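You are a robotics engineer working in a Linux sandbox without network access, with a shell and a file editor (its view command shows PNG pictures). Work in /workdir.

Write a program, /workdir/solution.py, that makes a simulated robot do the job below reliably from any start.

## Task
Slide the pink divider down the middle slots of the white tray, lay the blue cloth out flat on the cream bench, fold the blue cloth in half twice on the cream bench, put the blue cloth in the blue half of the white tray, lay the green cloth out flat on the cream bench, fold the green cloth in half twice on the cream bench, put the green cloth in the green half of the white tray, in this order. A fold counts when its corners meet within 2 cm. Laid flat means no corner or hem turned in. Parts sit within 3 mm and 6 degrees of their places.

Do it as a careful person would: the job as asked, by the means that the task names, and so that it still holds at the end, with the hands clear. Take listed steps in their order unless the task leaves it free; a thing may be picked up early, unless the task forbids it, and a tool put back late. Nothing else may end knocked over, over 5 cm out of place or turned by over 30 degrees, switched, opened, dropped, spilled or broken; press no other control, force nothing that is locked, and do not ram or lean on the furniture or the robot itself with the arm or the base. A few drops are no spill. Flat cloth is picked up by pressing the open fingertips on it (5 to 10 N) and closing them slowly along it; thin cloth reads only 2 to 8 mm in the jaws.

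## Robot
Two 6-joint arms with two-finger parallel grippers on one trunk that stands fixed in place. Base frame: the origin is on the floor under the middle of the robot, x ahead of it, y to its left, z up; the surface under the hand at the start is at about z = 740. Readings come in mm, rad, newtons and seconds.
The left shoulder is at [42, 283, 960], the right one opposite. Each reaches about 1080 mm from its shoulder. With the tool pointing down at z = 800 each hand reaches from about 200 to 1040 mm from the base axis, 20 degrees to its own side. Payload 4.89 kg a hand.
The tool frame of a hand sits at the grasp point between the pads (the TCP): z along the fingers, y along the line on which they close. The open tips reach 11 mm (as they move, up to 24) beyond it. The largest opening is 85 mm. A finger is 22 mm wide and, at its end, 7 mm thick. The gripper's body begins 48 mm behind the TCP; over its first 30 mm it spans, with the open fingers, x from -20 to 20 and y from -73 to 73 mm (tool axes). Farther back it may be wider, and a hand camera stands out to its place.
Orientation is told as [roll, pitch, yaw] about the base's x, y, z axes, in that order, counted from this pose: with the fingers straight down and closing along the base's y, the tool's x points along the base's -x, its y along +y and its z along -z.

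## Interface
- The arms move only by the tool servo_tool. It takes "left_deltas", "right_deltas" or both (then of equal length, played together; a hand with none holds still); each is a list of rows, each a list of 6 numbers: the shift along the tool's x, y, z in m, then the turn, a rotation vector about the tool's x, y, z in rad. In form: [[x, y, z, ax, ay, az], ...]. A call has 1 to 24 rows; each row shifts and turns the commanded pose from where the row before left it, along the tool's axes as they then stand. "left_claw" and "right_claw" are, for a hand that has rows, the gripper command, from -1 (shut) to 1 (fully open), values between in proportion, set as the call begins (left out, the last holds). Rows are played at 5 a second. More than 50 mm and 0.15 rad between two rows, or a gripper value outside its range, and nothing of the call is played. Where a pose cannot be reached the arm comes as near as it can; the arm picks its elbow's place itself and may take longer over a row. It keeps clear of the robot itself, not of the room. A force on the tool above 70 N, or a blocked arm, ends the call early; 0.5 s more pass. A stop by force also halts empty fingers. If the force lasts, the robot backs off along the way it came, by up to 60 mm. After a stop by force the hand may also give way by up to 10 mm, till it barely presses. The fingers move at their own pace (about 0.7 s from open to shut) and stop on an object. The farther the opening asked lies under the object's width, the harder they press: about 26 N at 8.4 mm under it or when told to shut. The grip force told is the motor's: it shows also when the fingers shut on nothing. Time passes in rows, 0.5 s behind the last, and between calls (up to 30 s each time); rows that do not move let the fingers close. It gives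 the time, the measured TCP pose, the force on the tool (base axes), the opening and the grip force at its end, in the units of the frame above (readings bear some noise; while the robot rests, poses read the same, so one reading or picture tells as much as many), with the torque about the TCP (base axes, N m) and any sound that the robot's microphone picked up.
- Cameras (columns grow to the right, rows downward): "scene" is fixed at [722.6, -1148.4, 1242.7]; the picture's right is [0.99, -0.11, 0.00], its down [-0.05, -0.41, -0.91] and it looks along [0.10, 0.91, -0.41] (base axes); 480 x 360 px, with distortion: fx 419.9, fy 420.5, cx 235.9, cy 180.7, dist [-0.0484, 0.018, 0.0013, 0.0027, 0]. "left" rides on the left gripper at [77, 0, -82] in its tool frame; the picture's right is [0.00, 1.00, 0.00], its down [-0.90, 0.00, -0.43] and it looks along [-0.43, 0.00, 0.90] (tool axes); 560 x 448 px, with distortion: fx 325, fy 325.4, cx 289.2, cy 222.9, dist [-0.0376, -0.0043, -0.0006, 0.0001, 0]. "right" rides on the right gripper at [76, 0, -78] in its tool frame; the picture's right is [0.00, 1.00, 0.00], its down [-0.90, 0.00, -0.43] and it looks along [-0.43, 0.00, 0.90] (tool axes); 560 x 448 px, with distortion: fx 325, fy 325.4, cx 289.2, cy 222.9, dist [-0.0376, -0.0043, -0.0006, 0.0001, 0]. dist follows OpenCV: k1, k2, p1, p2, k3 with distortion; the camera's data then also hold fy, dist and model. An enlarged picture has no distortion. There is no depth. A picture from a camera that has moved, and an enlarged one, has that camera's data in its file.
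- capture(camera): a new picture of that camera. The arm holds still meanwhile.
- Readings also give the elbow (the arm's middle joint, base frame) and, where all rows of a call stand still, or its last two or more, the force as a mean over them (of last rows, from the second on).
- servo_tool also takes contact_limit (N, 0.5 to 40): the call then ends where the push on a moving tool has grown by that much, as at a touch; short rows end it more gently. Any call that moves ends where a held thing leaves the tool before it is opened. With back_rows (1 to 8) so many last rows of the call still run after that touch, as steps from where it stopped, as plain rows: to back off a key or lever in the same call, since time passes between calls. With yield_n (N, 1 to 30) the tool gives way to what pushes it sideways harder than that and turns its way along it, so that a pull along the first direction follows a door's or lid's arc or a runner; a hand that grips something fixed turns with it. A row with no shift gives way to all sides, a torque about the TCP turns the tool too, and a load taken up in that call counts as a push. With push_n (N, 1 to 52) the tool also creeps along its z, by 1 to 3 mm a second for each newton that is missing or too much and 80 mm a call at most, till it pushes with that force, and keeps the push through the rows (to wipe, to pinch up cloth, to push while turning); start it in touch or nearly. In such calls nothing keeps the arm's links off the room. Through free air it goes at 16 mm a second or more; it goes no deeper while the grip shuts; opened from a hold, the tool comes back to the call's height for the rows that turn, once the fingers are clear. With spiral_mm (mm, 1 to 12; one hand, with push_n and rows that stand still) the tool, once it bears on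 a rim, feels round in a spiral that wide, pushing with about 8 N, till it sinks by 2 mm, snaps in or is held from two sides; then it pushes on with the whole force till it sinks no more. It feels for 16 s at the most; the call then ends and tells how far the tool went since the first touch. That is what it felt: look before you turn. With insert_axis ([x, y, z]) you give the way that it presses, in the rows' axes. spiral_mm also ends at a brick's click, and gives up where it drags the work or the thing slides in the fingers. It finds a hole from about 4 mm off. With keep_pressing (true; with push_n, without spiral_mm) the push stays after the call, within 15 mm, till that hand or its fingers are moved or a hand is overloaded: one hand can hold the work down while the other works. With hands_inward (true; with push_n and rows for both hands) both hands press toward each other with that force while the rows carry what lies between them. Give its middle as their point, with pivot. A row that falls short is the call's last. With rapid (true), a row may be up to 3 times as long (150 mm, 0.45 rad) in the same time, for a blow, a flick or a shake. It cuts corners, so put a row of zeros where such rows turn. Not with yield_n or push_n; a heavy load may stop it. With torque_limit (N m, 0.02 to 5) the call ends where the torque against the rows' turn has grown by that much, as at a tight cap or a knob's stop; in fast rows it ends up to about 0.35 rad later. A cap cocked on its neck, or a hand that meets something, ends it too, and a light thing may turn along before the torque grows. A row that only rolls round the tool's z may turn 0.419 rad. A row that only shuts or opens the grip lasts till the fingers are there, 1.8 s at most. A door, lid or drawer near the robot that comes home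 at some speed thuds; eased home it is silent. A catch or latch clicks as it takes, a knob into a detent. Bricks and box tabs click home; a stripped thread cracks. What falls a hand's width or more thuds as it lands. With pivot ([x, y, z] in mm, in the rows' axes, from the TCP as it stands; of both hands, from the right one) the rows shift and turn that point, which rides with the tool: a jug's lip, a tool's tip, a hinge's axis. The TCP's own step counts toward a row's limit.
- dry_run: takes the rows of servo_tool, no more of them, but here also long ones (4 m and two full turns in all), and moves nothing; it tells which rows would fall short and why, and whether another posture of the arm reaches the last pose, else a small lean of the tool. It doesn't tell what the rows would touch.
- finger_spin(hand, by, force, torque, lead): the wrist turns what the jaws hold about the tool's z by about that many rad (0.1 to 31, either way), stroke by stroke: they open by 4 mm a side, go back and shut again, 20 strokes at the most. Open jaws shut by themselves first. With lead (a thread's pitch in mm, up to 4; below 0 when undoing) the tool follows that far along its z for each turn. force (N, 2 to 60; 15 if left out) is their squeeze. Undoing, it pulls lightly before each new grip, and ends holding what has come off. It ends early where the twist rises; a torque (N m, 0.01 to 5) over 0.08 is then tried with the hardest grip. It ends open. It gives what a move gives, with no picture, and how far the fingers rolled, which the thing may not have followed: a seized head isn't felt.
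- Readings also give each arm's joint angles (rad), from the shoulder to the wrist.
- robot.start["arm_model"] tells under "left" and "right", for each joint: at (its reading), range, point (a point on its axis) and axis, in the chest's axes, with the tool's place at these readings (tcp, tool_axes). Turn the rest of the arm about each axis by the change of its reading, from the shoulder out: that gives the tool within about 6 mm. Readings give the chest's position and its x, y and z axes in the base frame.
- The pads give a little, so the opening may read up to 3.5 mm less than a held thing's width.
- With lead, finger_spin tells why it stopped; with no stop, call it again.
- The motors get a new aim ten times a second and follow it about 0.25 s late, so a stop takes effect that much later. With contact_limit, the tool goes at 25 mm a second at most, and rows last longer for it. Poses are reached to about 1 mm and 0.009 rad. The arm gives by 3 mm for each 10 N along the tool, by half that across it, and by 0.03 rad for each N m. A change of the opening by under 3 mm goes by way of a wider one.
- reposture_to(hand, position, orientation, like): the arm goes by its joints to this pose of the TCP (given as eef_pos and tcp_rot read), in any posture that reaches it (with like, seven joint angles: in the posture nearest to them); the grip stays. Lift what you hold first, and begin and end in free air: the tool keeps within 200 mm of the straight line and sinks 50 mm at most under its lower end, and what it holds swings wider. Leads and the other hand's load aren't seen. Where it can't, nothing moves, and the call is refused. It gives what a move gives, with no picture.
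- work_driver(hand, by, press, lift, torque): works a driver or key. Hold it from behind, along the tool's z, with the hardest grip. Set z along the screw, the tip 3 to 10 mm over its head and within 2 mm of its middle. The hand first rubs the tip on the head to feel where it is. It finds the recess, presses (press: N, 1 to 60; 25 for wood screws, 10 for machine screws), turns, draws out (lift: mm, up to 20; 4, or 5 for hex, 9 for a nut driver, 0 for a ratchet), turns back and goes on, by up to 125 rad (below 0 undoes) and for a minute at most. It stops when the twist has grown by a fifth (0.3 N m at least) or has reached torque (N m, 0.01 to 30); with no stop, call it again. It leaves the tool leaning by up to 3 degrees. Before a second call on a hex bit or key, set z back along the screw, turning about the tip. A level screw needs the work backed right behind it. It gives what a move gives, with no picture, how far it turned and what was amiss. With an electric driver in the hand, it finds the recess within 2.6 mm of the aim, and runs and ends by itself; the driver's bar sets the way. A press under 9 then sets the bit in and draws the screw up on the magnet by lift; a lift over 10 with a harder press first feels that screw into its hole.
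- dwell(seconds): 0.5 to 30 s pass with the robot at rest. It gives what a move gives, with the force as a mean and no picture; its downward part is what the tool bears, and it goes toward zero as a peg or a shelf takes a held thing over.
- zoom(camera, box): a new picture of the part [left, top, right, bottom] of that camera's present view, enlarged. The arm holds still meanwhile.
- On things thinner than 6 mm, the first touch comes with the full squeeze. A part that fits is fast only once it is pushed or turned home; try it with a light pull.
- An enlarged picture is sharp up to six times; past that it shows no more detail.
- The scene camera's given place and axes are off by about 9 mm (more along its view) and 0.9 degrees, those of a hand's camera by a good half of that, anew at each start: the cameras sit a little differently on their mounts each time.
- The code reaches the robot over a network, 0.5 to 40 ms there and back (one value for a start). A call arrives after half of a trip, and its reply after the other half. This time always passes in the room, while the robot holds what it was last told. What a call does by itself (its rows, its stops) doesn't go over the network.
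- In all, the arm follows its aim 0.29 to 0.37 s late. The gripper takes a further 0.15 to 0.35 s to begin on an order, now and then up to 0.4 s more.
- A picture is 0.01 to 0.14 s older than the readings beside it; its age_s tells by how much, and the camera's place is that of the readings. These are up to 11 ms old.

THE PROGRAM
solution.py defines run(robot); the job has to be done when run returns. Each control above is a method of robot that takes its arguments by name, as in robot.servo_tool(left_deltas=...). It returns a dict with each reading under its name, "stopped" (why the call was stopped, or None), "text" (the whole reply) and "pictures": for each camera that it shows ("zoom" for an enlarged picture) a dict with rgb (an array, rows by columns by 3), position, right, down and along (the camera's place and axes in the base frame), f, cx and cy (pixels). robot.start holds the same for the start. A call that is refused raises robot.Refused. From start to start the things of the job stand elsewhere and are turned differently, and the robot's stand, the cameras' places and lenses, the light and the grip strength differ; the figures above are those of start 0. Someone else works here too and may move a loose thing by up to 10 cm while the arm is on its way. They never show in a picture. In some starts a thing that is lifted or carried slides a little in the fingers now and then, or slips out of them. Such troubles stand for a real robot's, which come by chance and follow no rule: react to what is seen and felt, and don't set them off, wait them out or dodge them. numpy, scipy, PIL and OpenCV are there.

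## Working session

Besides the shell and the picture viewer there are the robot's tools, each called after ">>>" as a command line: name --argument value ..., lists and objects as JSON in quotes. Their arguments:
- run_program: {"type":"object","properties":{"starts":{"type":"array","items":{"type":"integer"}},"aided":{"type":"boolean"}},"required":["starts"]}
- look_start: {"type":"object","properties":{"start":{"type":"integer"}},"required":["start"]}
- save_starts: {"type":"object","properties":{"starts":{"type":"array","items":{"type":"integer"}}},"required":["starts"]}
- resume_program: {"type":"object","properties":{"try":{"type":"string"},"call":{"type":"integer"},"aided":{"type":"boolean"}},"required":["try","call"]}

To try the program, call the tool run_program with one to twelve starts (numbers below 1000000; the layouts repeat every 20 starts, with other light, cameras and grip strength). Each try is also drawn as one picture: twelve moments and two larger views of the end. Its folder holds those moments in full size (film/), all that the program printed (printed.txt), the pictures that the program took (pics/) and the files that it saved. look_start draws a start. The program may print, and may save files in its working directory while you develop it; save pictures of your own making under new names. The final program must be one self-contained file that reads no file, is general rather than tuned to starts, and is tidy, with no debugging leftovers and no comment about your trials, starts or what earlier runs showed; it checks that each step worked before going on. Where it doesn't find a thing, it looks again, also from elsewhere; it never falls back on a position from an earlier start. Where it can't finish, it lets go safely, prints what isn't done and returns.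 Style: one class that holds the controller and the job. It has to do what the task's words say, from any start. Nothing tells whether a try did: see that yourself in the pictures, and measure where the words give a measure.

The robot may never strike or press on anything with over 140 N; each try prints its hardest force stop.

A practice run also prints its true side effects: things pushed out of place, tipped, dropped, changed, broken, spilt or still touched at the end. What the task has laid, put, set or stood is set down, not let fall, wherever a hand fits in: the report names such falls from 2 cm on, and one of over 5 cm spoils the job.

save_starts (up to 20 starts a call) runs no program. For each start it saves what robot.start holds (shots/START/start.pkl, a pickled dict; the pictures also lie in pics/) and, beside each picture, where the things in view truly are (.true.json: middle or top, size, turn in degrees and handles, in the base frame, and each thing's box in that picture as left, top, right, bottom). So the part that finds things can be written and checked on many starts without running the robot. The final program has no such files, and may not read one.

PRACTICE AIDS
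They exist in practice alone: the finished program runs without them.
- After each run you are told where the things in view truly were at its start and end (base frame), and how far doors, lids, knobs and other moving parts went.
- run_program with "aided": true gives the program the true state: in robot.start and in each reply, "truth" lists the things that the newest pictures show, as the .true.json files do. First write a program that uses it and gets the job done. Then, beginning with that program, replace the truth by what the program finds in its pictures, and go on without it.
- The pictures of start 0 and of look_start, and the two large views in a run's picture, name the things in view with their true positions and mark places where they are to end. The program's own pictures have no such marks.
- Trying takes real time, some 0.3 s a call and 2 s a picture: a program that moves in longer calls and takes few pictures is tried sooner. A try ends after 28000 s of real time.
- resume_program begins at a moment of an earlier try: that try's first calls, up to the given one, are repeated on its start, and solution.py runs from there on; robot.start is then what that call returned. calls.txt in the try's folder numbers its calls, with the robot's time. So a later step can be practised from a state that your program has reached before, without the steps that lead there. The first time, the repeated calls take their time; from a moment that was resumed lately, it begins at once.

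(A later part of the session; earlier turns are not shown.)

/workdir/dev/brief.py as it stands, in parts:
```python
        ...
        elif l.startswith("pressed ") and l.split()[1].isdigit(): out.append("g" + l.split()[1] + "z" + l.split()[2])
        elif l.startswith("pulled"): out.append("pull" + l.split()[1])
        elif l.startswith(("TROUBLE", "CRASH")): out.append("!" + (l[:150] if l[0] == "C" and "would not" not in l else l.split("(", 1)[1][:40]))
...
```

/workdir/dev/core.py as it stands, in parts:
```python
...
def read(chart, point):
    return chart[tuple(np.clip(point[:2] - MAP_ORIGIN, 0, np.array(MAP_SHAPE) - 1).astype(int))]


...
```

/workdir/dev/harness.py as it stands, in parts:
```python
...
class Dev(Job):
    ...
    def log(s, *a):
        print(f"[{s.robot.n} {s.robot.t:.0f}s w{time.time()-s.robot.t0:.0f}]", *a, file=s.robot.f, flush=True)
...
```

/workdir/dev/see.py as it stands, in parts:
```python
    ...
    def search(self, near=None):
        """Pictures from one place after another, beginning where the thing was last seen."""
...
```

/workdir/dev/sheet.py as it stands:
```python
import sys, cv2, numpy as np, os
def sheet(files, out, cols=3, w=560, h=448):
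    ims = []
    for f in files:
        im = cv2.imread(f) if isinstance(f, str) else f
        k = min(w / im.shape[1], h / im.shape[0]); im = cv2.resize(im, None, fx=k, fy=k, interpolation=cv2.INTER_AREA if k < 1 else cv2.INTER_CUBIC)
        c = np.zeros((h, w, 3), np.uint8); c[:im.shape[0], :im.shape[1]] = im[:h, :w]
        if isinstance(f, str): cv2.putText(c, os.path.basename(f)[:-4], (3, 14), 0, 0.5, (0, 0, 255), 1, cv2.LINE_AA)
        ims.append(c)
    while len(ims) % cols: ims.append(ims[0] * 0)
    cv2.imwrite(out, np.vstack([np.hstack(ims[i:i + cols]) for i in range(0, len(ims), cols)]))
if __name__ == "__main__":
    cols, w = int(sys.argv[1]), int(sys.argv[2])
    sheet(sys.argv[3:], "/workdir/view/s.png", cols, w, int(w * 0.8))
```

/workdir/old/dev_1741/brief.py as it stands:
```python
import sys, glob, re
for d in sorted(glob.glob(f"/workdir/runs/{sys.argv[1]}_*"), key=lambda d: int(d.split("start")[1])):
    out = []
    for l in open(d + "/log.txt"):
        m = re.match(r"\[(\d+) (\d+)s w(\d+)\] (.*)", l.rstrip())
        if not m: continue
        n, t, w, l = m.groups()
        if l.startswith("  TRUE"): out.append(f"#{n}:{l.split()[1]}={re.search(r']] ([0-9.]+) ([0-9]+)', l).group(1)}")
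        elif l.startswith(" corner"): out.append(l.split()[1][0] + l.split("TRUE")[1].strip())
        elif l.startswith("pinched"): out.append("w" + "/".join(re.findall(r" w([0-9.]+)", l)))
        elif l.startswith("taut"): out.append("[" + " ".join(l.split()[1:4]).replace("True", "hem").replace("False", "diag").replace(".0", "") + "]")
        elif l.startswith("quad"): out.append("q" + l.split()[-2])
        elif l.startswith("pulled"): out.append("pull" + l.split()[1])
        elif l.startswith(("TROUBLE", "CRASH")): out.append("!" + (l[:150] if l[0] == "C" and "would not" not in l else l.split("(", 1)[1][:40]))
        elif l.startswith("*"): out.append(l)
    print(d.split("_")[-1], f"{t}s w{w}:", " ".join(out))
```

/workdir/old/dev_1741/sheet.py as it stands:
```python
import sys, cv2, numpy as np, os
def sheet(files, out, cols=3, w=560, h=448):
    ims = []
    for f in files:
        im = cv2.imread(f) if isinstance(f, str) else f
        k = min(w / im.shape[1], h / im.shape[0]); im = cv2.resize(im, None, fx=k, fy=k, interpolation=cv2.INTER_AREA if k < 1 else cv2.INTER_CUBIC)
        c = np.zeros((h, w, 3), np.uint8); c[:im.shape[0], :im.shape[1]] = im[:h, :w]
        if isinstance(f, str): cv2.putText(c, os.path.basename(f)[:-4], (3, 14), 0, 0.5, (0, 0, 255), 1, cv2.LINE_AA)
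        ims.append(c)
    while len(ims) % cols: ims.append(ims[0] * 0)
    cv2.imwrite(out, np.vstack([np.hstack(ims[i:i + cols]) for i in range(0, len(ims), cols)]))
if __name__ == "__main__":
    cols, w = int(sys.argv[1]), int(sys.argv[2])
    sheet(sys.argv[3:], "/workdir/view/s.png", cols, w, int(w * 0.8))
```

>>> run_program --starts '[0,1,2,3,4,5,6,7,8,9,10,11]' --aided true

```text
start 0: the program ran to its end; ended at 237 s after 116 calls; force stops 0; side effects: none; picture: runs/030_start0/film.png
truly, at the start (base frame, mm): pink divider middle [882.0, -98.0, 769.0], turned -117.0 degrees; blue cloth middle [591.0, 192.0, 758.0], its own corners [[541.0, 289.0, 742.0], [538.0, 195.0, 741.0], [585.0, 93.0, 741.0], [669.0, 233.0, 742.0]], 31% lying open; cream bench top [768.0, -76.0, 740.0], turned -90.0 degrees; blue half of the white tray top [582.0, -386.0, 743.0], turned -90.0 degrees; green cloth middle [808.0, 244.0, 755.0], its own corners [[793.0, 214.0, 745.0], [809.0, 119.0, 741.0], [855.0, 172.0, 741.0], [855.0, 356.0, 741.0]], 37% lying open; green half of the white tray top [774.0, -386.0, 743.0], turned -90.0 degrees; white cloth tray middle [678.0, -386.0, 758.0], turned -90.0 degrees
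truly, at the end (base frame, mm): pink divider middle [882.0, -98.0, 769.0], turned -117.0 degrees; blue cloth middle [663.0, -61.0, 741.0], its own corners [[519.0, -192.0, 742.0], [790.0, -199.0, 741.0], [803.0, 73.0, 741.0], [526.0, 79.0, 741.0]], 99% lying open; cream bench top [768.0, -76.0, 740.0], turned -90.0 degrees; blue half of the white tray top [582.0, -386.0, 743.0], turned -90.0 degrees; green cloth middle [808.0, 244.0, 755.0], its own corners [[793.0, 214.0, 745.0], [809.0, 119.0, 741.0], [855.0, 172.0, 741.0], [855.0, 356.0, 741.0]], 37% lying open; green half of the white tray top [774.0, -386.0, 743.0], turned -90.0 degrees; orange club t-shirt middle [671.0, 648.0, 785.0], its own corners (two of the hem, then the upper outer ends) [[630.0, 577.0, 742.0], [657.0, 615.0, 741.0], [790.0, 589.0, 745.0], [702.0, 582.0, 744.0]], the middle of its top edge [697.0, 645.0, 841.0], 14% lying open; wooden stand middle [882.0, -98.0, 749.0], turned -117.0 degrees

start 1: the program ran to its end; ended at 235 s after 114 calls; force stops 0; side effects: none; picture: runs/030_start1/film.png
truly, at the start (base frame, mm): pink divider middle [885.0, -176.0, 769.0], turned -54.0 degrees; blue cloth middle [591.0, 192.0, 758.0], its own corners [[541.0, 289.0, 742.0], [538.0, 195.0, 741.0], [585.0, 93.0, 741.0], [669.0, 233.0, 742.0]], 31% lying open; cream bench top [768.0, -76.0, 740.0], turned -90.0 degrees; blue half of the white tray top [582.0, -386.0, 743.0], turned -90.0 degrees; green cloth middle [808.0, 244.0, 755.0], its own corners [[793.0, 214.0, 745.0], [809.0, 119.0, 741.0], [855.0, 172.0, 741.0], [855.0, 356.0, 741.0]], 37% lying open; green half of the white tray top [774.0, -386.0, 743.0], turned -90.0 degrees; white cloth tray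 middle [678.0, -386.0, 758.0], turned -90.0 degrees; wooden stand middle [885.0, -176.0, 749.0], turned -54.0 degrees
truly, at the end (base frame, mm): pink divider middle [885.0, -176.0, 769.0], turned -54.0 degrees; blue cloth middle [667.0, -58.0, 741.0], its own corners [[523.0, 68.0, 741.0], [534.0, -198.0, 741.0], [809.0, -188.0, 741.0], [796.0, 84.0, 741.0]], 99% lying open; cream bench top [768.0, -76.0, 740.0], turned -90.0 degrees; blue half of the white tray top [582.0, -386.0, 743.0], turned -90.0 degrees; green cloth middle [808.0, 244.0, 755.0], its own corners [[793.0, 214.0, 745.0], [809.0, 119.0, 741.0], [855.0, 172.0, 741.0], [855.0, 356.0, 741.0]], 37% lying open; green half of the white tray top [774.0, -386.0, 743.0], turned -90.0 degrees; orange club t-shirt middle [671.0, 648.0, 785.0], its own corners (two of the hem, then the upper outer ends) [[630.0, 577.0, 742.0], [657.0, 615.0, 741.0], [790.0, 589.0, 745.0], [702.0, 582.0, 744.0]], the middle of its top edge [697.0, 645.0, 841.0], 14% lying open; wooden stand middle [885.0, -176.0, 749.0], turned -54.0 degrees

start 2: the program ran to its end; ended at 164 s after 75 calls; force stops 0; side effects: none; picture: runs/030_start2/film.png
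truly, at the start (base frame, mm): pink divider middle [886.0, -69.0, 769.0], turned -53.0 degrees; blue cloth middle [591.0, 192.0, 758.0], its own corners [[541.0, 289.0, 742.0], [538.0, 195.0, 741.0], [585.0, 93.0, 741.0], [669.0, 233.0, 742.0]], 31% lying open; cream bench top [768.0, -76.0, 740.0], turned -90.0 degrees; blue half of the white tray top [582.0, -386.0, 743.0], turned -90.0 degrees; green cloth middle [808.0, 244.0, 755.0], its own corners [[793.0, 214.0, 745.0], [809.0, 119.0, 741.0], [855.0, 172.0, 741.0], [855.0, 356.0, 741.0]], 37% lying open; green half of the white tray top [774.0, -386.0, 743.0], turned -90.0 degrees; white cloth tray middle [678.0, -386.0, 758.0], turned -90.0 degrees
truly, at the end (base frame, mm): pink divider middle [886.0, -69.0, 769.0], turned -53.0 degrees; blue cloth middle [640.0, -57.0, 741.0], its own corners [[504.0, -197.0, 741.0], [780.0, -185.0, 741.0], [773.0, 83.0, 741.0], [499.0, 73.0, 741.0]], 100% lying open; cream bench top [768.0, -76.0, 740.0], turned -90.0 degrees; blue half of the white tray top [582.0, -386.0, 743.0], turned -90.0 degrees; green cloth middle [808.0, 244.0, 755.0], its own corners [[793.0, 214.0, 745.0], [809.0, 119.0, 741.0], [855.0, 172.0, 741.0], [855.0, 356.0, 741.0]], 37% lying open; green half of the white tray top [774.0, -386.0, 743.0], turned -90.0 degrees; orange club t-shirt middle [671.0, 648.0, 785.0], its own corners (two of the hem, then the upper outer ends) [[630.0, 577.0, 742.0], [657.0, 615.0, 741.0], [790.0, 589.0, 745.0], [702.0, 582.0, 744.0]], the middle of its top edge [697.0, 645.0, 841.0], 14% lying open; wooden stand middle [886.0, -69.0, 749.0], turned -53.0 degrees

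start 3: the program ran to its end; ended at 129 s after 66 calls; force stops 0; side effects: none; picture: runs/030_start3/film.png
truly, at the start (base frame, mm): pink divider middle [910.0, -86.0, 769.0], turned -82.0 degrees; blue cloth middle [591.0, 192.0, 758.0], its own corners [[541.0, 290.0, 742.0], [538.0, 196.0, 741.0], [584.0, 94.0, 741.0], [669.0, 233.0, 742.0]], 31% lying open; cream bench top [768.0, -76.0, 740.0], turned -90.0 degrees; blue half of the white tray top [582.0, -386.0, 743.0], turned -90.0 degrees; green cloth middle [808.0, 245.0, 755.0], its own corners [[793.0, 214.0, 745.0], [809.0, 119.0, 741.0], [855.0, 172.0, 741.0], [855.0, 357.0, 741.0]], 37% lying open; green half of the white tray top [774.0, -386.0, 743.0], turned -90.0 degrees; white cloth tray middle [678.0, -386.0, 758.0], turned -90.0 degrees; wooden stand middle [910.0, -86.0, 749.0], turned -82.0 degrees; orange club t-shirt middle [671.0, 648.0, 785.0], its own corners (two of the hem, then the upper outer ends) [[630.0, 577.0, 742.0], [656.0, 616.0, 741.0], [789.0, 590.0, 745.0], [702.0, 583.0, 744.0]], the middle of its top edge [697.0, 646.0, 841.0], 14% lying open
truly, at the end (base frame, mm): pink divider middle [910.0, -86.0, 769.0], turned -82.0 degrees; blue cloth middle [664.0, -66.0, 741.0], its own corners [[801.0, 70.0, 743.0], [527.0, 70.0, 741.0], [523.0, -200.0, 743.0], [795.0, -198.0, 741.0]], 100% lying open; cream bench top [768.0, -76.0, 740.0], turned -90.0 degrees; blue half of the white tray top [582.0, -386.0, 743.0], turned -90.0 degrees; green cloth middle [808.0, 245.0, 755.0], its own corners [[793.0, 214.0, 745.0], [809.0, 119.0, 741.0], [855.0, 172.0, 741.0], [855.0, 357.0, 741.0]], 37% lying open; green half of the white tray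 top [774.0, -386.0, 743.0], turned -90.0 degrees; orange club t-shirt middle [671.0, 648.0, 785.0], its own corners (two of the hem, then the upper outer ends) [[630.0, 577.0, 742.0], [656.0, 616.0, 741.0], [789.0, 590.0, 745.0], [702.0, 583.0, 744.0]], the middle of its top edge [697.0, 646.0, 841.0], 14% lying open; wooden stand middle [910.0, -86.0, 749.0], turned -82.0 degrees

start 4: the program ran to its end; ended at 230 s after 102 calls; force stops 0; side effects: none; picture: runs/030_start4/film.png
truly, at the start (base frame, mm): pink divider middle [907.0, -119.0, 769.0], turned -115.0 degrees; blue cloth middle [591.0, 192.0, 758.0], its own corners [[541.0, 290.0, 742.0], [538.0, 196.0, 741.0], [584.0, 94.0, 741.0], [669.0, 233.0, 742.0]], 31% lying open; cream bench top [768.0, -76.0, 740.0], turned -90.0 degrees; blue half of the white tray top [582.0, -386.0, 743.0], turned -90.0 degrees; green cloth middle [808.0, 245.0, 755.0], its own corners [[793.0, 214.0, 745.0], [809.0, 119.0, 741.0], [855.0, 172.0, 741.0], [855.0, 357.0, 741.0]], 37% lying open; green half of the white tray top [774.0, -386.0, 743.0], turned -90.0 degrees; white cloth tray middle [678.0, -386.0, 758.0], turned -90.0 degrees
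truly, at the end (base frame, mm): pink divider middle [907.0, -119.0, 769.0], turned -115.0 degrees; blue cloth middle [665.0, -73.0, 742.0], its own corners [[796.0, 64.0, 741.0], [521.0, 42.0, 741.0], [525.0, -202.0, 741.0], [802.0, -202.0, 741.0]], 94% lying open; cream bench top [768.0, -76.0, 740.0], turned -90.0 degrees; blue half of the white tray top [582.0, -386.0, 743.0], turned -90.0 degrees; green cloth middle [808.0, 245.0, 755.0], its own corners [[793.0, 214.0, 745.0], [809.0, 119.0, 741.0], [855.0, 172.0, 741.0], [855.0, 357.0, 741.0]], 37% lying open; green half of the white tray top [774.0, -386.0, 743.0], turned -90.0 degrees; orange club t-shirt middle [671.0, 648.0, 785.0], its own corners (two of the hem, then the upper outer ends) [[630.0, 577.0, 742.0], [656.0, 616.0, 741.0], [789.0, 590.0, 745.0], [702.0, 583.0, 744.0]], the middle of its top edge [697.0, 646.0, 841.0], 14% lying open; wooden stand middle [907.0, -119.0, 749.0], turned -115.0 degrees

start 5: the program ran to its end; ended at 143 s after 71 calls; force stops 0; side effects: none; picture: runs/030_start5/film.png
truly, at the start (base frame, mm): pink divider middle [869.0, -150.0, 769.0], turned -118.0 degrees; blue cloth middle [591.0, 192.0, 758.0], its own corners [[541.0, 289.0, 742.0], [538.0, 195.0, 741.0], [585.0, 93.0, 741.0], [669.0, 233.0, 742.0]], 31% lying open; cream bench top [768.0, -76.0, 740.0], turned -90.0 degrees; blue half of the white tray top [582.0, -386.0, 743.0], turned -90.0 degrees; green cloth middle [808.0, 244.0, 755.0], its own corners [[793.0, 214.0, 745.0], [809.0, 119.0, 741.0], [855.0, 172.0, 741.0], [855.0, 356.0, 741.0]], 37% lying open; green half of the white tray top [774.0, -386.0, 743.0], turned -90.0 degrees; white cloth tray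 middle [678.0, -386.0, 758.0], turned -90.0 degrees; orange club t-shirt middle [671.0, 648.0, 785.0], its own corners (two of the hem, then the upper outer ends) [[630.0, 577.0, 742.0], [657.0, 615.0, 741.0], [790.0, 589.0, 745.0], [702.0, 582.0, 744.0]], the middle of its top edge [697.0, 645.0, 841.0], 14% lying open
truly, at the end (base frame, mm): pink divider middle [869.0, -150.0, 769.0], turned -118.0 degrees; blue cloth middle [665.0, -51.0, 741.0], its own corners [[524.0, 83.0, 742.0], [526.0, -184.0, 741.0], [803.0, -185.0, 741.0], [794.0, 86.0, 741.0]], 98% lying open; cream bench top [768.0, -76.0, 740.0], turned -90.0 degrees; blue half of the white tray top [582.0, -386.0, 743.0], turned -90.0 degrees; green cloth middle [808.0, 244.0, 755.0], its own corners [[793.0, 214.0, 745.0], [809.0, 119.0, 741.0], [855.0, 172.0, 741.0], [855.0, 356.0, 741.0]], 37% lying open; green half of the white tray top [774.0, -386.0, 743.0], turned -90.0 degrees; orange club t-shirt middle [671.0, 648.0, 785.0], its own corners (two of the hem, then the upper outer ends) [[630.0, 577.0, 742.0], [657.0, 615.0, 741.0], [790.0, 589.0, 745.0], [702.0, 582.0, 744.0]], the middle of its top edge [697.0, 645.0, 841.0], 14% lying open; wooden stand middle [869.0, -150.0, 749.0], turned -118.0 degrees

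start 6: the program ran to its end; ended at 294 s after 141 calls; force stops 0; side effects: none; picture: runs/030_start6/film.png
truly, at the start (base frame, mm): pink divider middle [834.0, 20.0, 769.0], turned -71.0 degrees; blue cloth middle [591.0, 192.0, 758.0], its own corners [[541.0, 290.0, 742.0], [538.0, 196.0, 741.0], [584.0, 94.0, 741.0], [669.0, 233.0, 742.0]], 31% lying open; cream bench top [768.0, -76.0, 740.0], turned -90.0 degrees; blue half of the white tray top [582.0, -386.0, 743.0], turned -90.0 degrees; green cloth middle [808.0, 245.0, 755.0], its own corners [[793.0, 214.0, 745.0], [809.0, 119.0, 741.0], [855.0, 172.0, 741.0], [855.0, 357.0, 741.0]], 37% lying open; green half of the white tray top [774.0, -386.0, 743.0], turned -90.0 degrees; white cloth tray middle [678.0, -386.0, 758.0], turned -90.0 degrees; wooden stand middle [834.0, 20.0, 749.0], turned -71.0 degrees
truly, at the end (base frame, mm): pink divider middle [834.0, 20.0, 769.0], turned -71.0 degrees; blue cloth middle [555.0, 391.0, 751.0], its own corners [[464.0, 327.0, 749.0], [559.0, 334.0, 742.0], [655.0, 382.0, 741.0], [523.0, 478.0, 742.0]], 32% lying open; cream bench top [768.0, -76.0, 740.0], turned -90.0 degrees; blue half of the white tray top [582.0, -386.0, 743.0], turned -90.0 degrees; green cloth middle [667.0, -97.0, 741.0], its own corners [[524.0, -229.0, 742.0], [800.0, -236.0, 744.0], [803.0, 32.0, 741.0], [533.0, 40.0, 741.0]], 100% lying open; green half of the white tray top [774.0, -386.0, 743.0], turned -90.0 degrees; orange club t-shirt middle [671.0, 648.0, 785.0], its own corners (two of the hem, then the upper outer ends) [[630.0, 577.0, 742.0], [656.0, 616.0, 741.0], [789.0, 590.0, 745.0], [702.0, 583.0, 744.0]], the middle of its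 top edge [697.0, 646.0, 841.0], 14% lying open; wooden stand middle [834.0, 20.0, 749.0], turned -71.0 degrees

start 7: the program ran to its end; ended at 314 s after 156 calls; force stops 0; side effects: none; picture: runs/030_start7/film.png
truly, at the start (base frame, mm): pink divider middle [902.0, -150.0, 769.0], turned -94.0 degrees; blue cloth middle [591.0, 192.0, 758.0], its own corners [[541.0, 289.0, 742.0], [538.0, 195.0, 741.0], [585.0, 93.0, 741.0], [669.0, 233.0, 742.0]], 31% lying open; cream bench top [768.0, -76.0, 740.0], turned -90.0 degrees; blue half of the white tray top [582.0, -386.0, 743.0], turned -90.0 degrees; green cloth middle [808.0, 244.0, 755.0], its own corners [[793.0, 214.0, 745.0], [809.0, 119.0, 741.0], [855.0, 172.0, 741.0], [855.0, 356.0, 741.0]], 37% lying open; green half of the white tray top [774.0, -386.0, 743.0], turned -90.0 degrees; white cloth tray middle [678.0, -386.0, 758.0], turned -90.0 degrees; wooden stand middle [902.0, -150.0, 749.0], turned -94.0 degrees
truly, at the end (base frame, mm): pink divider middle [902.0, -150.0, 769.0], turned -94.0 degrees; blue cloth middle [559.0, 389.0, 752.0], its own corners [[469.0, 325.0, 754.0], [544.0, 329.0, 741.0], [652.0, 378.0, 741.0], [531.0, 481.0, 742.0]], 32% lying open; cream bench top [768.0, -76.0, 740.0], turned -90.0 degrees; blue half of the white tray top [582.0, -386.0, 743.0], turned -90.0 degrees; green cloth middle [673.0, -3.0, 741.0], its own corners [[632.0, -186.0, 743.0], [866.0, -40.0, 741.0], [710.0, 180.0, 741.0], [485.0, 34.0, 741.0]], 99% lying open; green half of the white tray top [774.0, -386.0, 743.0], turned -90.0 degrees; orange club t-shirt middle [671.0, 648.0, 785.0], its own corners (two of the hem, then the upper outer ends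) [[630.0, 577.0, 742.0], [657.0, 615.0, 741.0], [790.0, 589.0, 745.0], [702.0, 582.0, 744.0]], the middle of its top edge [697.0, 645.0, 841.0], 14% lying open; wooden stand middle [902.0, -150.0, 749.0], turned -94.0 degrees

start 8: the program ran to its end; ended at 244 s after 114 calls; force stops 0; side effects: none; picture: runs/030_start8/film.png
truly, at the start (base frame, mm): pink divider middle [887.0, -18.0, 769.0], turned -70.0 degrees; blue cloth middle [591.0, 192.0, 758.0], its own corners [[541.0, 290.0, 742.0], [538.0, 196.0, 741.0], [584.0, 94.0, 741.0], [669.0, 233.0, 742.0]], 31% lying open; cream bench top [768.0, -76.0, 740.0], turned -90.0 degrees; blue half of the white tray top [582.0, -386.0, 743.0], turned -90.0 degrees; green cloth middle [808.0, 245.0, 755.0], its own corners [[793.0, 214.0, 745.0], [809.0, 119.0, 741.0], [855.0, 172.0, 741.0], [855.0, 357.0, 741.0]], 37% lying open; green half of the white tray top [774.0, -386.0, 743.0], turned -90.0 degrees; white cloth tray middle [678.0, -386.0, 758.0], turned -90.0 degrees; wooden stand middle [887.0, -18.0, 749.0], turned -70.0 degrees
truly, at the end (base frame, mm): pink divider middle [887.0, -18.0, 769.0], turned -70.0 degrees; blue cloth middle [558.0, 391.0, 751.0], its own corners [[473.0, 324.0, 758.0], [536.0, 280.0, 741.0], [655.0, 387.0, 741.0], [527.0, 482.0, 742.0]], 33% lying open; cream bench top [768.0, -76.0, 740.0], turned -90.0 degrees; blue half of the white tray top [582.0, -386.0, 743.0], turned -90.0 degrees; green cloth middle [664.0, -1.0, 741.0], its own corners [[799.0, 136.0, 743.0], [525.0, 130.0, 742.0], [526.0, -137.0, 741.0], [796.0, -134.0, 741.0]], 98% lying open; green half of the white tray top [774.0, -386.0, 743.0], turned -90.0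 degrees; white cloth tray middle [678.0, -386.0, 758.0], turned -90.0 degrees; wooden stand middle [887.0, -18.0, 749.0], turned -70.0 degrees

start 9: the program ran to its end; ended at 169 s after 83 calls; force stops 0; side effects: none; picture: runs/030_start9/film.png
truly, at the start (base frame, mm): pink divider middle [888.0, -93.0, 769.0], turned -53.0 degrees; blue cloth middle [591.0, 192.0, 758.0], its own corners [[541.0, 289.0, 742.0], [538.0, 195.0, 741.0], [585.0, 93.0, 741.0], [669.0, 233.0, 742.0]], 31% lying open; cream bench top [768.0, -76.0, 740.0], turned -90.0 degrees; blue half of the white tray top [582.0, -386.0, 743.0], turned -90.0 degrees; green cloth middle [808.0, 244.0, 755.0], its own corners [[793.0, 214.0, 745.0], [809.0, 119.0, 741.0], [855.0, 172.0, 741.0], [855.0, 356.0, 741.0]], 37% lying open; green half of the white tray top [774.0, -386.0, 743.0], turned -90.0 degrees; white cloth tray middle [678.0, -386.0, 758.0], turned -90.0 degrees
truly, at the end (base frame, mm): pink divider middle [888.0, -93.0, 769.0], turned -53.0 degrees; blue cloth middle [558.0, 391.0, 751.0], its own corners [[471.0, 321.0, 749.0], [563.0, 337.0, 741.0], [651.0, 382.0, 743.0], [526.0, 481.0, 742.0]], 32% lying open; cream bench top [768.0, -76.0, 740.0], turned -90.0 degrees; blue half of the white tray top [582.0, -386.0, 743.0], turned -90.0 degrees; green cloth middle [640.0, 0.0, 741.0], its own corners [[502.0, 139.0, 742.0], [502.0, -129.0, 741.0], [774.0, -137.0, 741.0], [774.0, 135.0, 741.0]], 99% lying open; green half of the white tray top [774.0, -386.0, 743.0], turned -90.0 degrees; orange club t-shirt middle [671.0, 648.0, 785.0], its own corners (two of the hem, then the upper outer ends) [[630.0, 577.0, 742.0], [657.0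, 615.0, 741.0], [790.0, 589.0, 745.0], [702.0, 582.0, 744.0]], the middle of its top edge [697.0, 645.0, 841.0], 14% lying open; wooden stand middle [888.0, -93.0, 749.0], turned -53.0 degrees

start 10: the program ran to its end; ended at 161 s after 78 calls; force stops 0; side effects: none; picture: runs/030_start10/film.png
truly, at the start (base frame, mm): pink divider middle [883.0, 18.0, 769.0], turned -77.0 degrees; blue cloth middle [591.0, 192.0, 758.0], its own corners [[541.0, 289.0, 742.0], [538.0, 195.0, 741.0], [585.0, 93.0, 741.0], [669.0, 233.0, 742.0]], 31% lying open; cream bench top [768.0, -76.0, 740.0], turned -90.0 degrees; blue half of the white tray top [582.0, -386.0, 743.0], turned -90.0 degrees; green cloth middle [808.0, 244.0, 755.0], its own corners [[793.0, 214.0, 745.0], [809.0, 119.0, 741.0], [855.0, 172.0, 741.0], [855.0, 356.0, 741.0]], 37% lying open; green half of the white tray top [774.0, -386.0, 743.0], turned -90.0 degrees; white cloth tray middle [678.0, -386.0, 758.0], turned -90.0 degrees
truly, at the end (base frame, mm): pink divider middle [883.0, 18.0, 769.0], turned -77.0 degrees; blue cloth middle [554.0, 390.0, 751.0], its own corners [[464.0, 325.0, 748.0], [557.0, 337.0, 741.0], [651.0, 381.0, 741.0], [521.0, 476.0, 742.0]], 32% lying open; cream bench top [768.0, -76.0, 740.0], turned -90.0 degrees; blue half of the white tray top [582.0, -386.0, 743.0], turned -90.0 degrees; green cloth middle [668.0, 2.0, 741.0], its own corners [[529.0, -134.0, 744.0], [799.0, -130.0, 741.0], [804.0, 141.0, 741.0], [532.0, 132.0, 741.0]], 100% lying open; green half of the white tray top [774.0, -386.0, 743.0], turned -90.0 degrees; white cloth tray middle [678.0, -386.0, 758.0], turned -90.0 degrees; wooden stand middle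 [883.0, 18.0, 749.0], turned -77.0 degrees

start 11: the program ran to its end; ended at 174 s after 82 calls; force stops 0; side effects: none; picture: runs/030_start11/film.png
truly, at the start (base frame, mm): pink divider middle [896.0, -152.0, 769.0], turned -107.0 degrees; blue cloth middle [591.0, 192.0, 758.0], its own corners [[541.0, 289.0, 742.0], [538.0, 195.0, 741.0], [585.0, 93.0, 741.0], [669.0, 233.0, 742.0]], 31% lying open; cream bench top [768.0, -76.0, 740.0], turned -90.0 degrees; blue half of the white tray top [582.0, -386.0, 743.0], turned -90.0 degrees; green cloth middle [808.0, 244.0, 755.0], its own corners [[793.0, 214.0, 745.0], [809.0, 119.0, 741.0], [855.0, 172.0, 741.0], [855.0, 356.0, 741.0]], 37% lying open; green half of the white tray top [774.0, -386.0, 743.0], turned -90.0 degrees; white cloth tray middle [678.0, -386.0, 758.0], turned -90.0 degrees; orange club t-shirt middle [671.0, 648.0, 785.0], its own corners (two of the hem, then the upper outer ends) [[630.0, 577.0, 742.0], [657.0, 615.0, 741.0], [790.0, 589.0, 745.0], [702.0, 582.0, 744.0]], the middle of its top edge [697.0, 645.0, 841.0], 14% lying open
truly, at the end (base frame, mm): pink divider middle [896.0, -152.0, 769.0], turned -107.0 degrees; blue cloth middle [552.0, 390.0, 750.0], its own corners [[453.0, 324.0, 747.0], [559.0, 328.0, 741.0], [656.0, 386.0, 741.0], [510.0, 471.0, 742.0]], 34% lying open; cream bench top [768.0, -76.0, 740.0], turned -90.0 degrees; blue half of the white tray top [582.0, -386.0, 743.0], turned -90.0 degrees; green cloth middle [665.0, 2.0, 741.0], its own corners [[800.0, -136.0, 743.0], [797.0, 136.0, 743.0], [525.0, 138.0, 741.0], [528.0, -132.0, 741.0]], 100% lying open; green half of the white tray top [774.0, -386.0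, 743.0], turned -90.0 degrees; white cloth tray middle [678.0, -386.0, 758.0], turned -90.0 degrees
```

```bash
cd /workdir; sed -i 's/        elif l.startswith("pulled")/        elif l.startswith("drape"): out.append("d" + l.split()[1])\n        elif l.startswith("pressed ") and l.split()[1].isdigit(): out.append("g" + l.split()[1] + "z" + l.split()[2])\n        elif l.startswith("pulled")/' dev/brief.py; python3 dev/brief.py 030; python3 dev/plans.py '030_start[0-5]' 'look' 9 210 440
```

```text
start0 237s w550: #24:look=0.31 lc3:2 w0.0 lc3:2 w2.4 #51:look=0.47 qinf d157 g60z1.1 #62:look=0.5 q26.6 d-10 g60z0.6 #72:look=0.6 q18.8 d51 g60z0.4 #83:look=0.74 q25.5 d0 g60z0.8 #93:look=0.75 q8.8 d88 g60z1.1 #104:look=0.75 q9.6 d2 g60z0.5 #116:look=0.99 q6.1
start1 235s w532: #24:look=0.31 lc3:1 w0.0 lc3:1 w1.6 #51:look=0.41 qinf d180 g60z2.6 #62:look=0.82 q27.9 d0 g60z1.5 #74:look=0.86 q41.3 d90 g60z1.6 #85:look=0.98 q11.1 d0 g60z1.7 #95:look=0.93 q13.1 d90 g60z1.7 #104:look=0.99 q10.8 d0 g60z1.7 #114:look=0.99 q6.4
start2 164s w390: #24:look=0.31 q32.2 d-119 g60z2.2 #35:look=0.38 q99.9 d99 g60z1.9 #46:look=0.62 q30.9 d6 g60z2.5 #56:look=0.64 q5.6 d80 g60z1.9 #65:look=0.99 q18.7 d-1 g60z2.0 #75:look=1.0 q4.6
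start3 129s w292: #24:look=0.31 q34.3 d180 g60z1.5 #35:look=0.63 q15.6 d84 g60z1.8 #44:look=0.76 q11.9 d92 g60z1.5 #55:look=0.82 q23.2 d91 g60z1.4 #66:look=1.0 q6.6
start4 230s w507: #24:look=0.31 q35.3 d180 g60z1.3 #35:look=0.63 q15.5 d-6 g60z1.2 #45:look=0.79 q4.8 d90 g60z1.1 #54:look=0.97 q32.6 d1 g60z0.9 #64:look=0.98 q32.7 d89 g60z1.3 #73:look=0.98 q5.9 d1 g60z1.2 #83:look=0.98 q7.0 d86 g60z1.4 #92:look=1.0 q7.2 d0 g60z1.1 q7.6 #102:look=0.94
start5 143s w309: #24:look=0.31 q33.1 d-164 g60z1.8 #35:look=0.86 q31.8 d-116 g60z1.6 #44:look=0.99 q7.7 d-95 g60z1.6 #53:look=1.0 q6.6 d-89 g60z1.6 #62:look=1.0 q8.1 d-90 g60z1.7 #71:look=0.98 q6.0
start6 294s w683: *green g60z1.2 #34:look=0.37 lc1:2 w0.0 lc1:1 w1.9 #64:look=0.44 qinf d168 g60z0.8 #75:look=0.6 q18.3 d42 g60z0.9 #84:look=0.7 q37.0 d90 g60z0.8 #93:look=0.72 q12.1 d-1 g60z0.6 #103:look=0.84 q24.7 d86 g60z1.1 #112:look=0.85 q6.6 d0 g60z0.8 #122:look=0.99 q6.6 d93 g60z0.7 #131:look=0.97 q7.5 d0 g60z0.9 q5.9 #141:look=1.0
start7 314s w700: *green g60z2.1 #34:look=0.37 lc1:0 w0.0 lc1:1 w2.1 #64:look=0.43 q49.0 d180 g60z2.1 #75:look=0.77 q21.8 d0 g60z2.0 #87:look=0.74 q32.9 d90 g60z2.1 #98:look=0.99 q26.8 d0 g60z1.9 #110:look=0.99 q31.2 d90 g60z1.8 #121:look=0.99 q25.8 d0 g60z1.6 #133:look=0.98 q27.5 d90 g60z1.7 #144:look=1.0 q25.2 d0 g60z1.8 q30.6 #156:look=0.99
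start8 244s w549: *green g60z1.6 #34:look=0.37 q21.1 d106 g60z1.1 #46:look=0.54 q36.4 d91 g60z3.7 #55:look=0.8 q14.9 d19 g60z1.4 #67:look=0.87 q14.6 d89 g60z1.3 #76:look=1.0 q8.2 d-1 g60z1.1 #86:look=0.98 q7.7 d97 g60z1.4 #95:look=0.99 q6.1 d1 g60z1.1 #105:look=0.98 q6.9 d88 g60z1.3 q8.0 #114:look=0.98
start9 169s w379: *green g60z2.3 #34:look=0.37 q21.6 d180 g60z1.9 #45:look=0.74 q27.6 d89 g60z1.8 #56:look=0.96 q10.4 d87 g60z1.8 #65:look=0.98 q6.5 d89 g60z1.9 #74:look=1.0 q6.3 d90 g60z1.8 #83:look=0.99 q6.3
start10 161s w372: *green g60z2.4 #34:look=0.37 q21.0 d180 g60z2.2 #45:look=0.85 q16.6 d0 g60z1.6 #57:look=0.88 q7.1 d90 g60z1.7 #68:look=1.0 q9.2 d1 g60z1.8 #78:look=1.0 q7.0
start11 174s w390: *green g60z0.9 #34:look=0.37 q22.4 d57 g30z0.8 #46:look=0.45 q18.4 d-90 g60z0.6 #55:look=1.0 q8.9 d-89 g60z0.5 #64:look=1.0 q7.5 d-89 g60z0.4 #73:look=1.0 q8.1 d-90 g60z0.4 #82:look=1.0 q6.4
```

View /workdir/view/s.png

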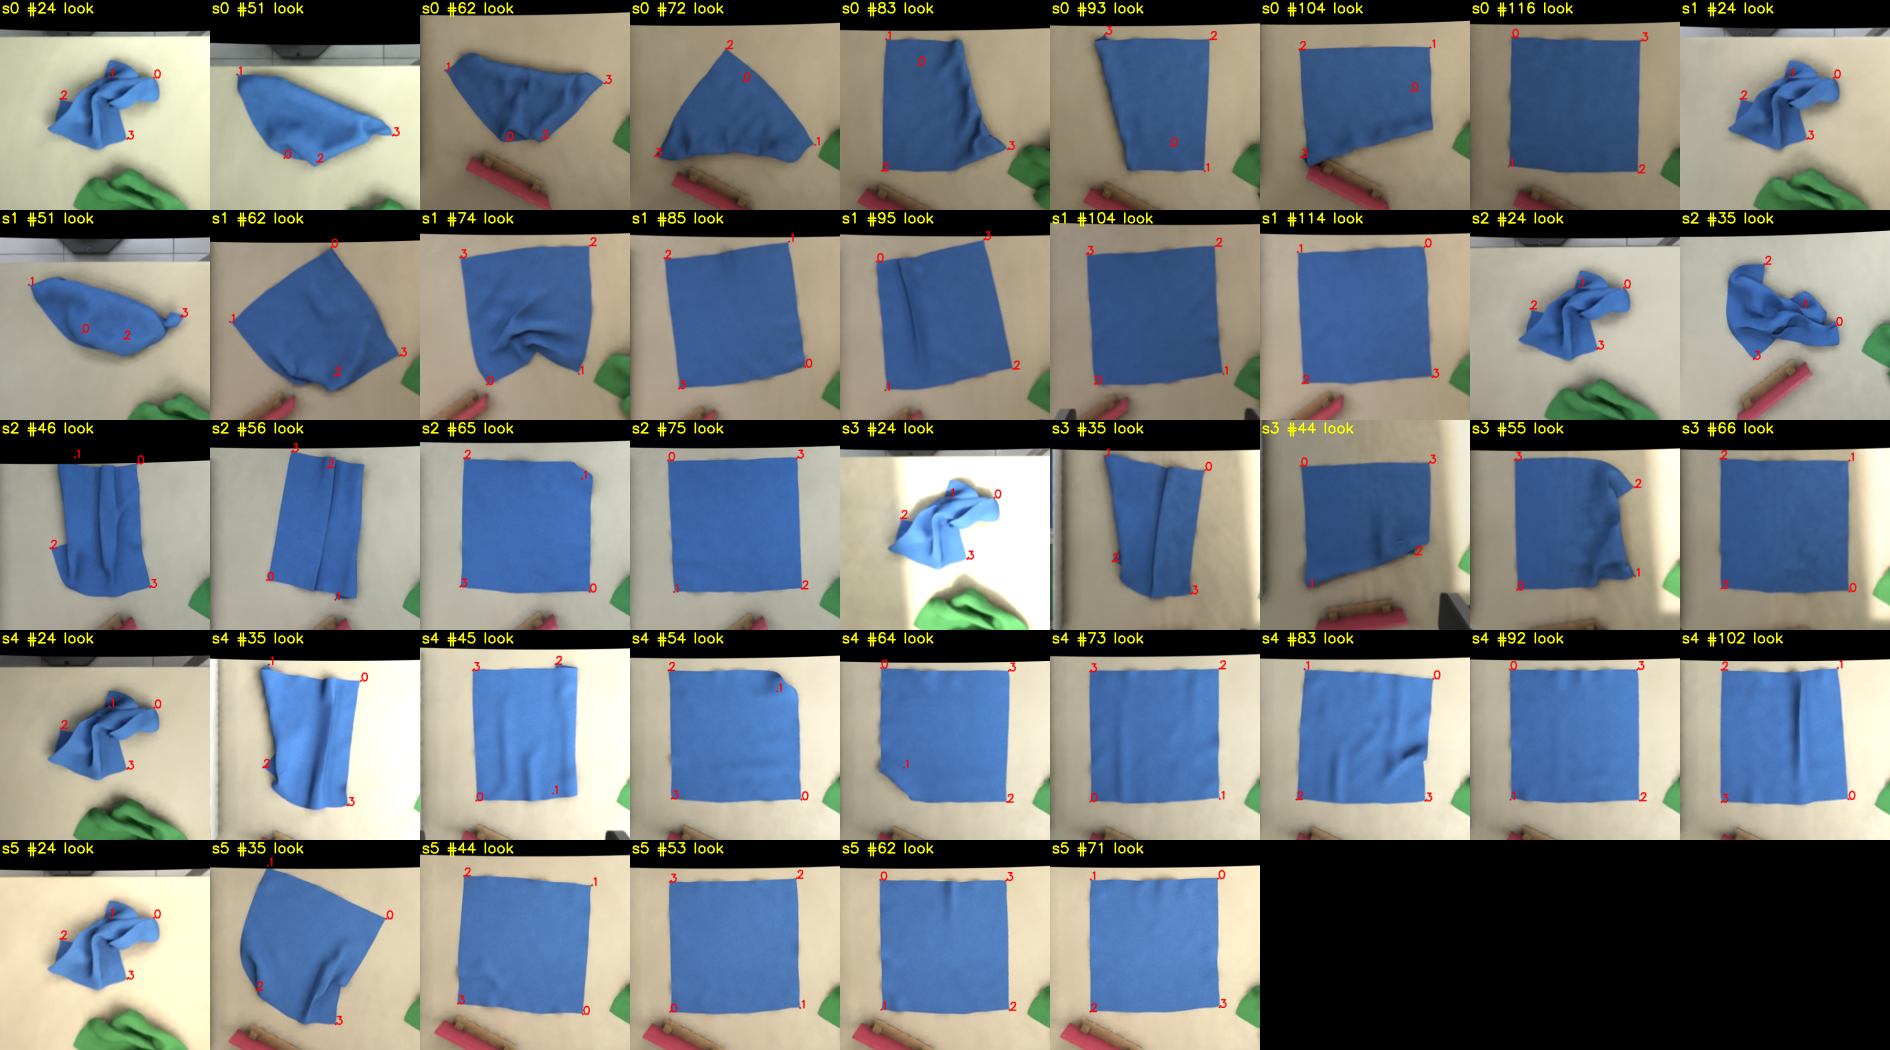

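```bash
cd /workdir; python3 - <<'E'
import glob, re
for d in sorted(glob.glob("runs/030_*")):
    L = open(d + "/log.txt").read().split("\n")
    for i, l in enumerate(L):
        if "TRUE look" in l and float(re.search(r"]] ([0-9.]+)", l).group(1)) > 0.96 and "quad" in L[i + 1]: print(d[-7:], l.split()[0], l.split("]]")[1], L[i + 1].split("quad")[1])
E
mkdir -p /tmp/g; python3 dev/plans.py '030_start[6-9]' 'look' 9 210 440
```

```text
_start0 [116  0.99 748.0 [271.1 272.3 277.1 271.1]  [267.1 271.9 265.5 275. ] [385.4 378. ] 6.1 269
_start1 [85  0.98 753.0 [265.2 263.3 274.6 268.8]  [262.3 271.2 263.6 272.7] [372.1 384.4] 11.1 267
_start1 [104  0.99 749.0 [269.8 268.5 270.5 272.5]  [265.3 275.6 263.1 269.8] [373.2 386.1] 10.8 268
_start1 [114  0.99 747.0 [266.2 275.2 272.3 273.5]  [268.6 273.2 264.7 273.3] [378.1 385.5] 6.4 269
start10 [68  1.0 748.0 [273.1 269.  265.1 268.3]  [271.6 271.9 263.8 277.7] [387.1 380.2] 9.2 271
start10 [78  1.0 747.0 [270.  271.  272.1 266. ]  [267.  273.8 268.5 274.7] [386.7 379.7] 7.0 271
start11 [55  1.0 746.0 [268.  270.  272.1 265. ]  [267.1 271.7 264.  276. ] [379.  383.8] 8.9 269
start11 [64  1.0 745.0 [266.1 276.  271.3 269.1]  [268.1 276.1 267.2 272.8] [383.6 383. ] 7.5 271
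start11 [73  1.0 748.0 [272. 269. 273. 267.]  [268.9 275.2 266.2 276. ] [382.8 385.5] 8.1 271
start11 [82  1.0 747.0 [272. 272. 270. 272.]  [269.5 275.8 269.  273.2] [383.9 385.1] 6.4 272
_start2 [65  0.99 752.0 [237.6 250.7 269.1 271.2]  [267.9 274.1 267.4 271.3] [385.4 378.7] 18.7 269
_start2 [75  1.0 748.0 [276.3 268.1 274.2 270. ]  [270.3 274.4 266.6 276.3] [387.4 381.6] 4.6 271
_start3 [66  1.0 747.0 [274.  270.  272.  268.1]  [267.3 271.  264.4 274.1] [382.7 378.8] 6.6 269
_start4 [54  0.97 757.0 [232.7 232.2 269.1 272. ]  [266.7 273.8 267.8 268.4] [384.4 376.9] 32.6 267
_start4 [64  0.98 754.0 [214.4 227.7 275.  268.1]  [269.4 254.1 262.3 285.1] [387.3 369. ] 32.7 265
_start4 [73  0.98 747.0 [271.1 273.  271.1 272. ]  [270.  275.6 263.7 273.4] [379.7 385.9] 5.9 270
_start4 [83  0.98 757.0 [270.7 273.5 270.  256.6]  [271.2 277.8 259.7 264.1] [373.1 385.2] 7.0 267
_start4 [92  1.0 748.0 [273. 271. 275. 267.]  [268.  274.5 264.4 274.2] [382.5 382.1] 7.2 270
_start5 [44  0.99 748.0 [270.7 268.7 268.3 262.9]  [267.9 270.7 263.9 274.8] [387.4 374.3] 7.7 268
_start5 [53  1.0 746.0 [272.1 272.1 266.1 272. ]  [269.  275.4 263.5 271.6] [379.4 383.9] 6.6 269
_start5 [62  1.0 752.0 [272.  269.  272.1 264. ]  [265.4 274.4 262.7 273.3] [385.5 375.2] 8.1 268
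_start5 [71  0.98 750.0 [267.  277.  271.1 270. ]  [267.3 275.5 264.7 271.6] [378.6 384.5] 6.0 269
_start6 [122  0.99 747.0 [272.9 269.5 268.6 273.3]  [267.1 277.6 265.9 271.8] [378.8 386.7] 6.6 270
_start6 [131  0.97 749.0 [277.  268.  270.  270.1]  [267.7 272.1 266.7 277.3] [385.3 381.1] 7.5 271
_start7 [98  0.99 746.0 [273.2 272.6 270.2 268.1]  [273.5 297.9 270.3 223.9] [388.8 360.6] 26.8 262
_start7 [110  0.99 749.0 [270.4 269.4 275.  266.8]  [269.3 285.7 269.5 249.9] [377.5 381.4] 31.2 266
_start7 [121  0.99 748.0 [274.9 275.4 269.1 267.9]  [277.6 295.3 271.3 229.1] [399.4 355.6] 25.8 264
_start7 [133  0.98 751.0 [271.8 265.7 267.2 272.4]  [268.4 284.6 267.6 251.2] [373.3 383.8] 27.5 266
_start7 [144  1.0 747.0 [275.3 275.4 271.3 270.5]  [276.5 296.1 272.5 234.3] [396.6 363.6] 25.2 266
_start8 [76  1.0 747.0 [265.  271.5 275.  266.1]  [266.7 268.1 263.9 277. ] [383.  377.6] 8.2 269
_start8 [86  0.98 754.0 [268.9 268.7 261.1 266.9]  [273.  265.4 265.1 275.6] [384.9 378. ] 7.7 269
_start8 [95  0.99 749.0 [267.1 272.  264.  273.1]  [270.7 274.9 261.7 274.1] [378.1 386.6] 6.1 270
_start8 [105  0.98 750.0 [265.  273.2 263.  273.3]  [267.5 275.8 264.8 276.2] [380.  386.7] 6.9 270
_start9 [65  0.98 747.0 [267.  272.1 269.  273.1]  [269.5 276.3 264.8 275.3] [378.9 389. ] 6.5 271
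_start9 [74  1.0 747.0 [274.1 267.  272.  270. ]  [270.4 274.4 266.6 277.9] [385.5 384.8] 6.3 272
_start9 [83  0.99 747.0 [268.  272.1 272.  272. ]  [269.9 274.6 266.8 277. ] [382.3 387.3] 6.3 272
```

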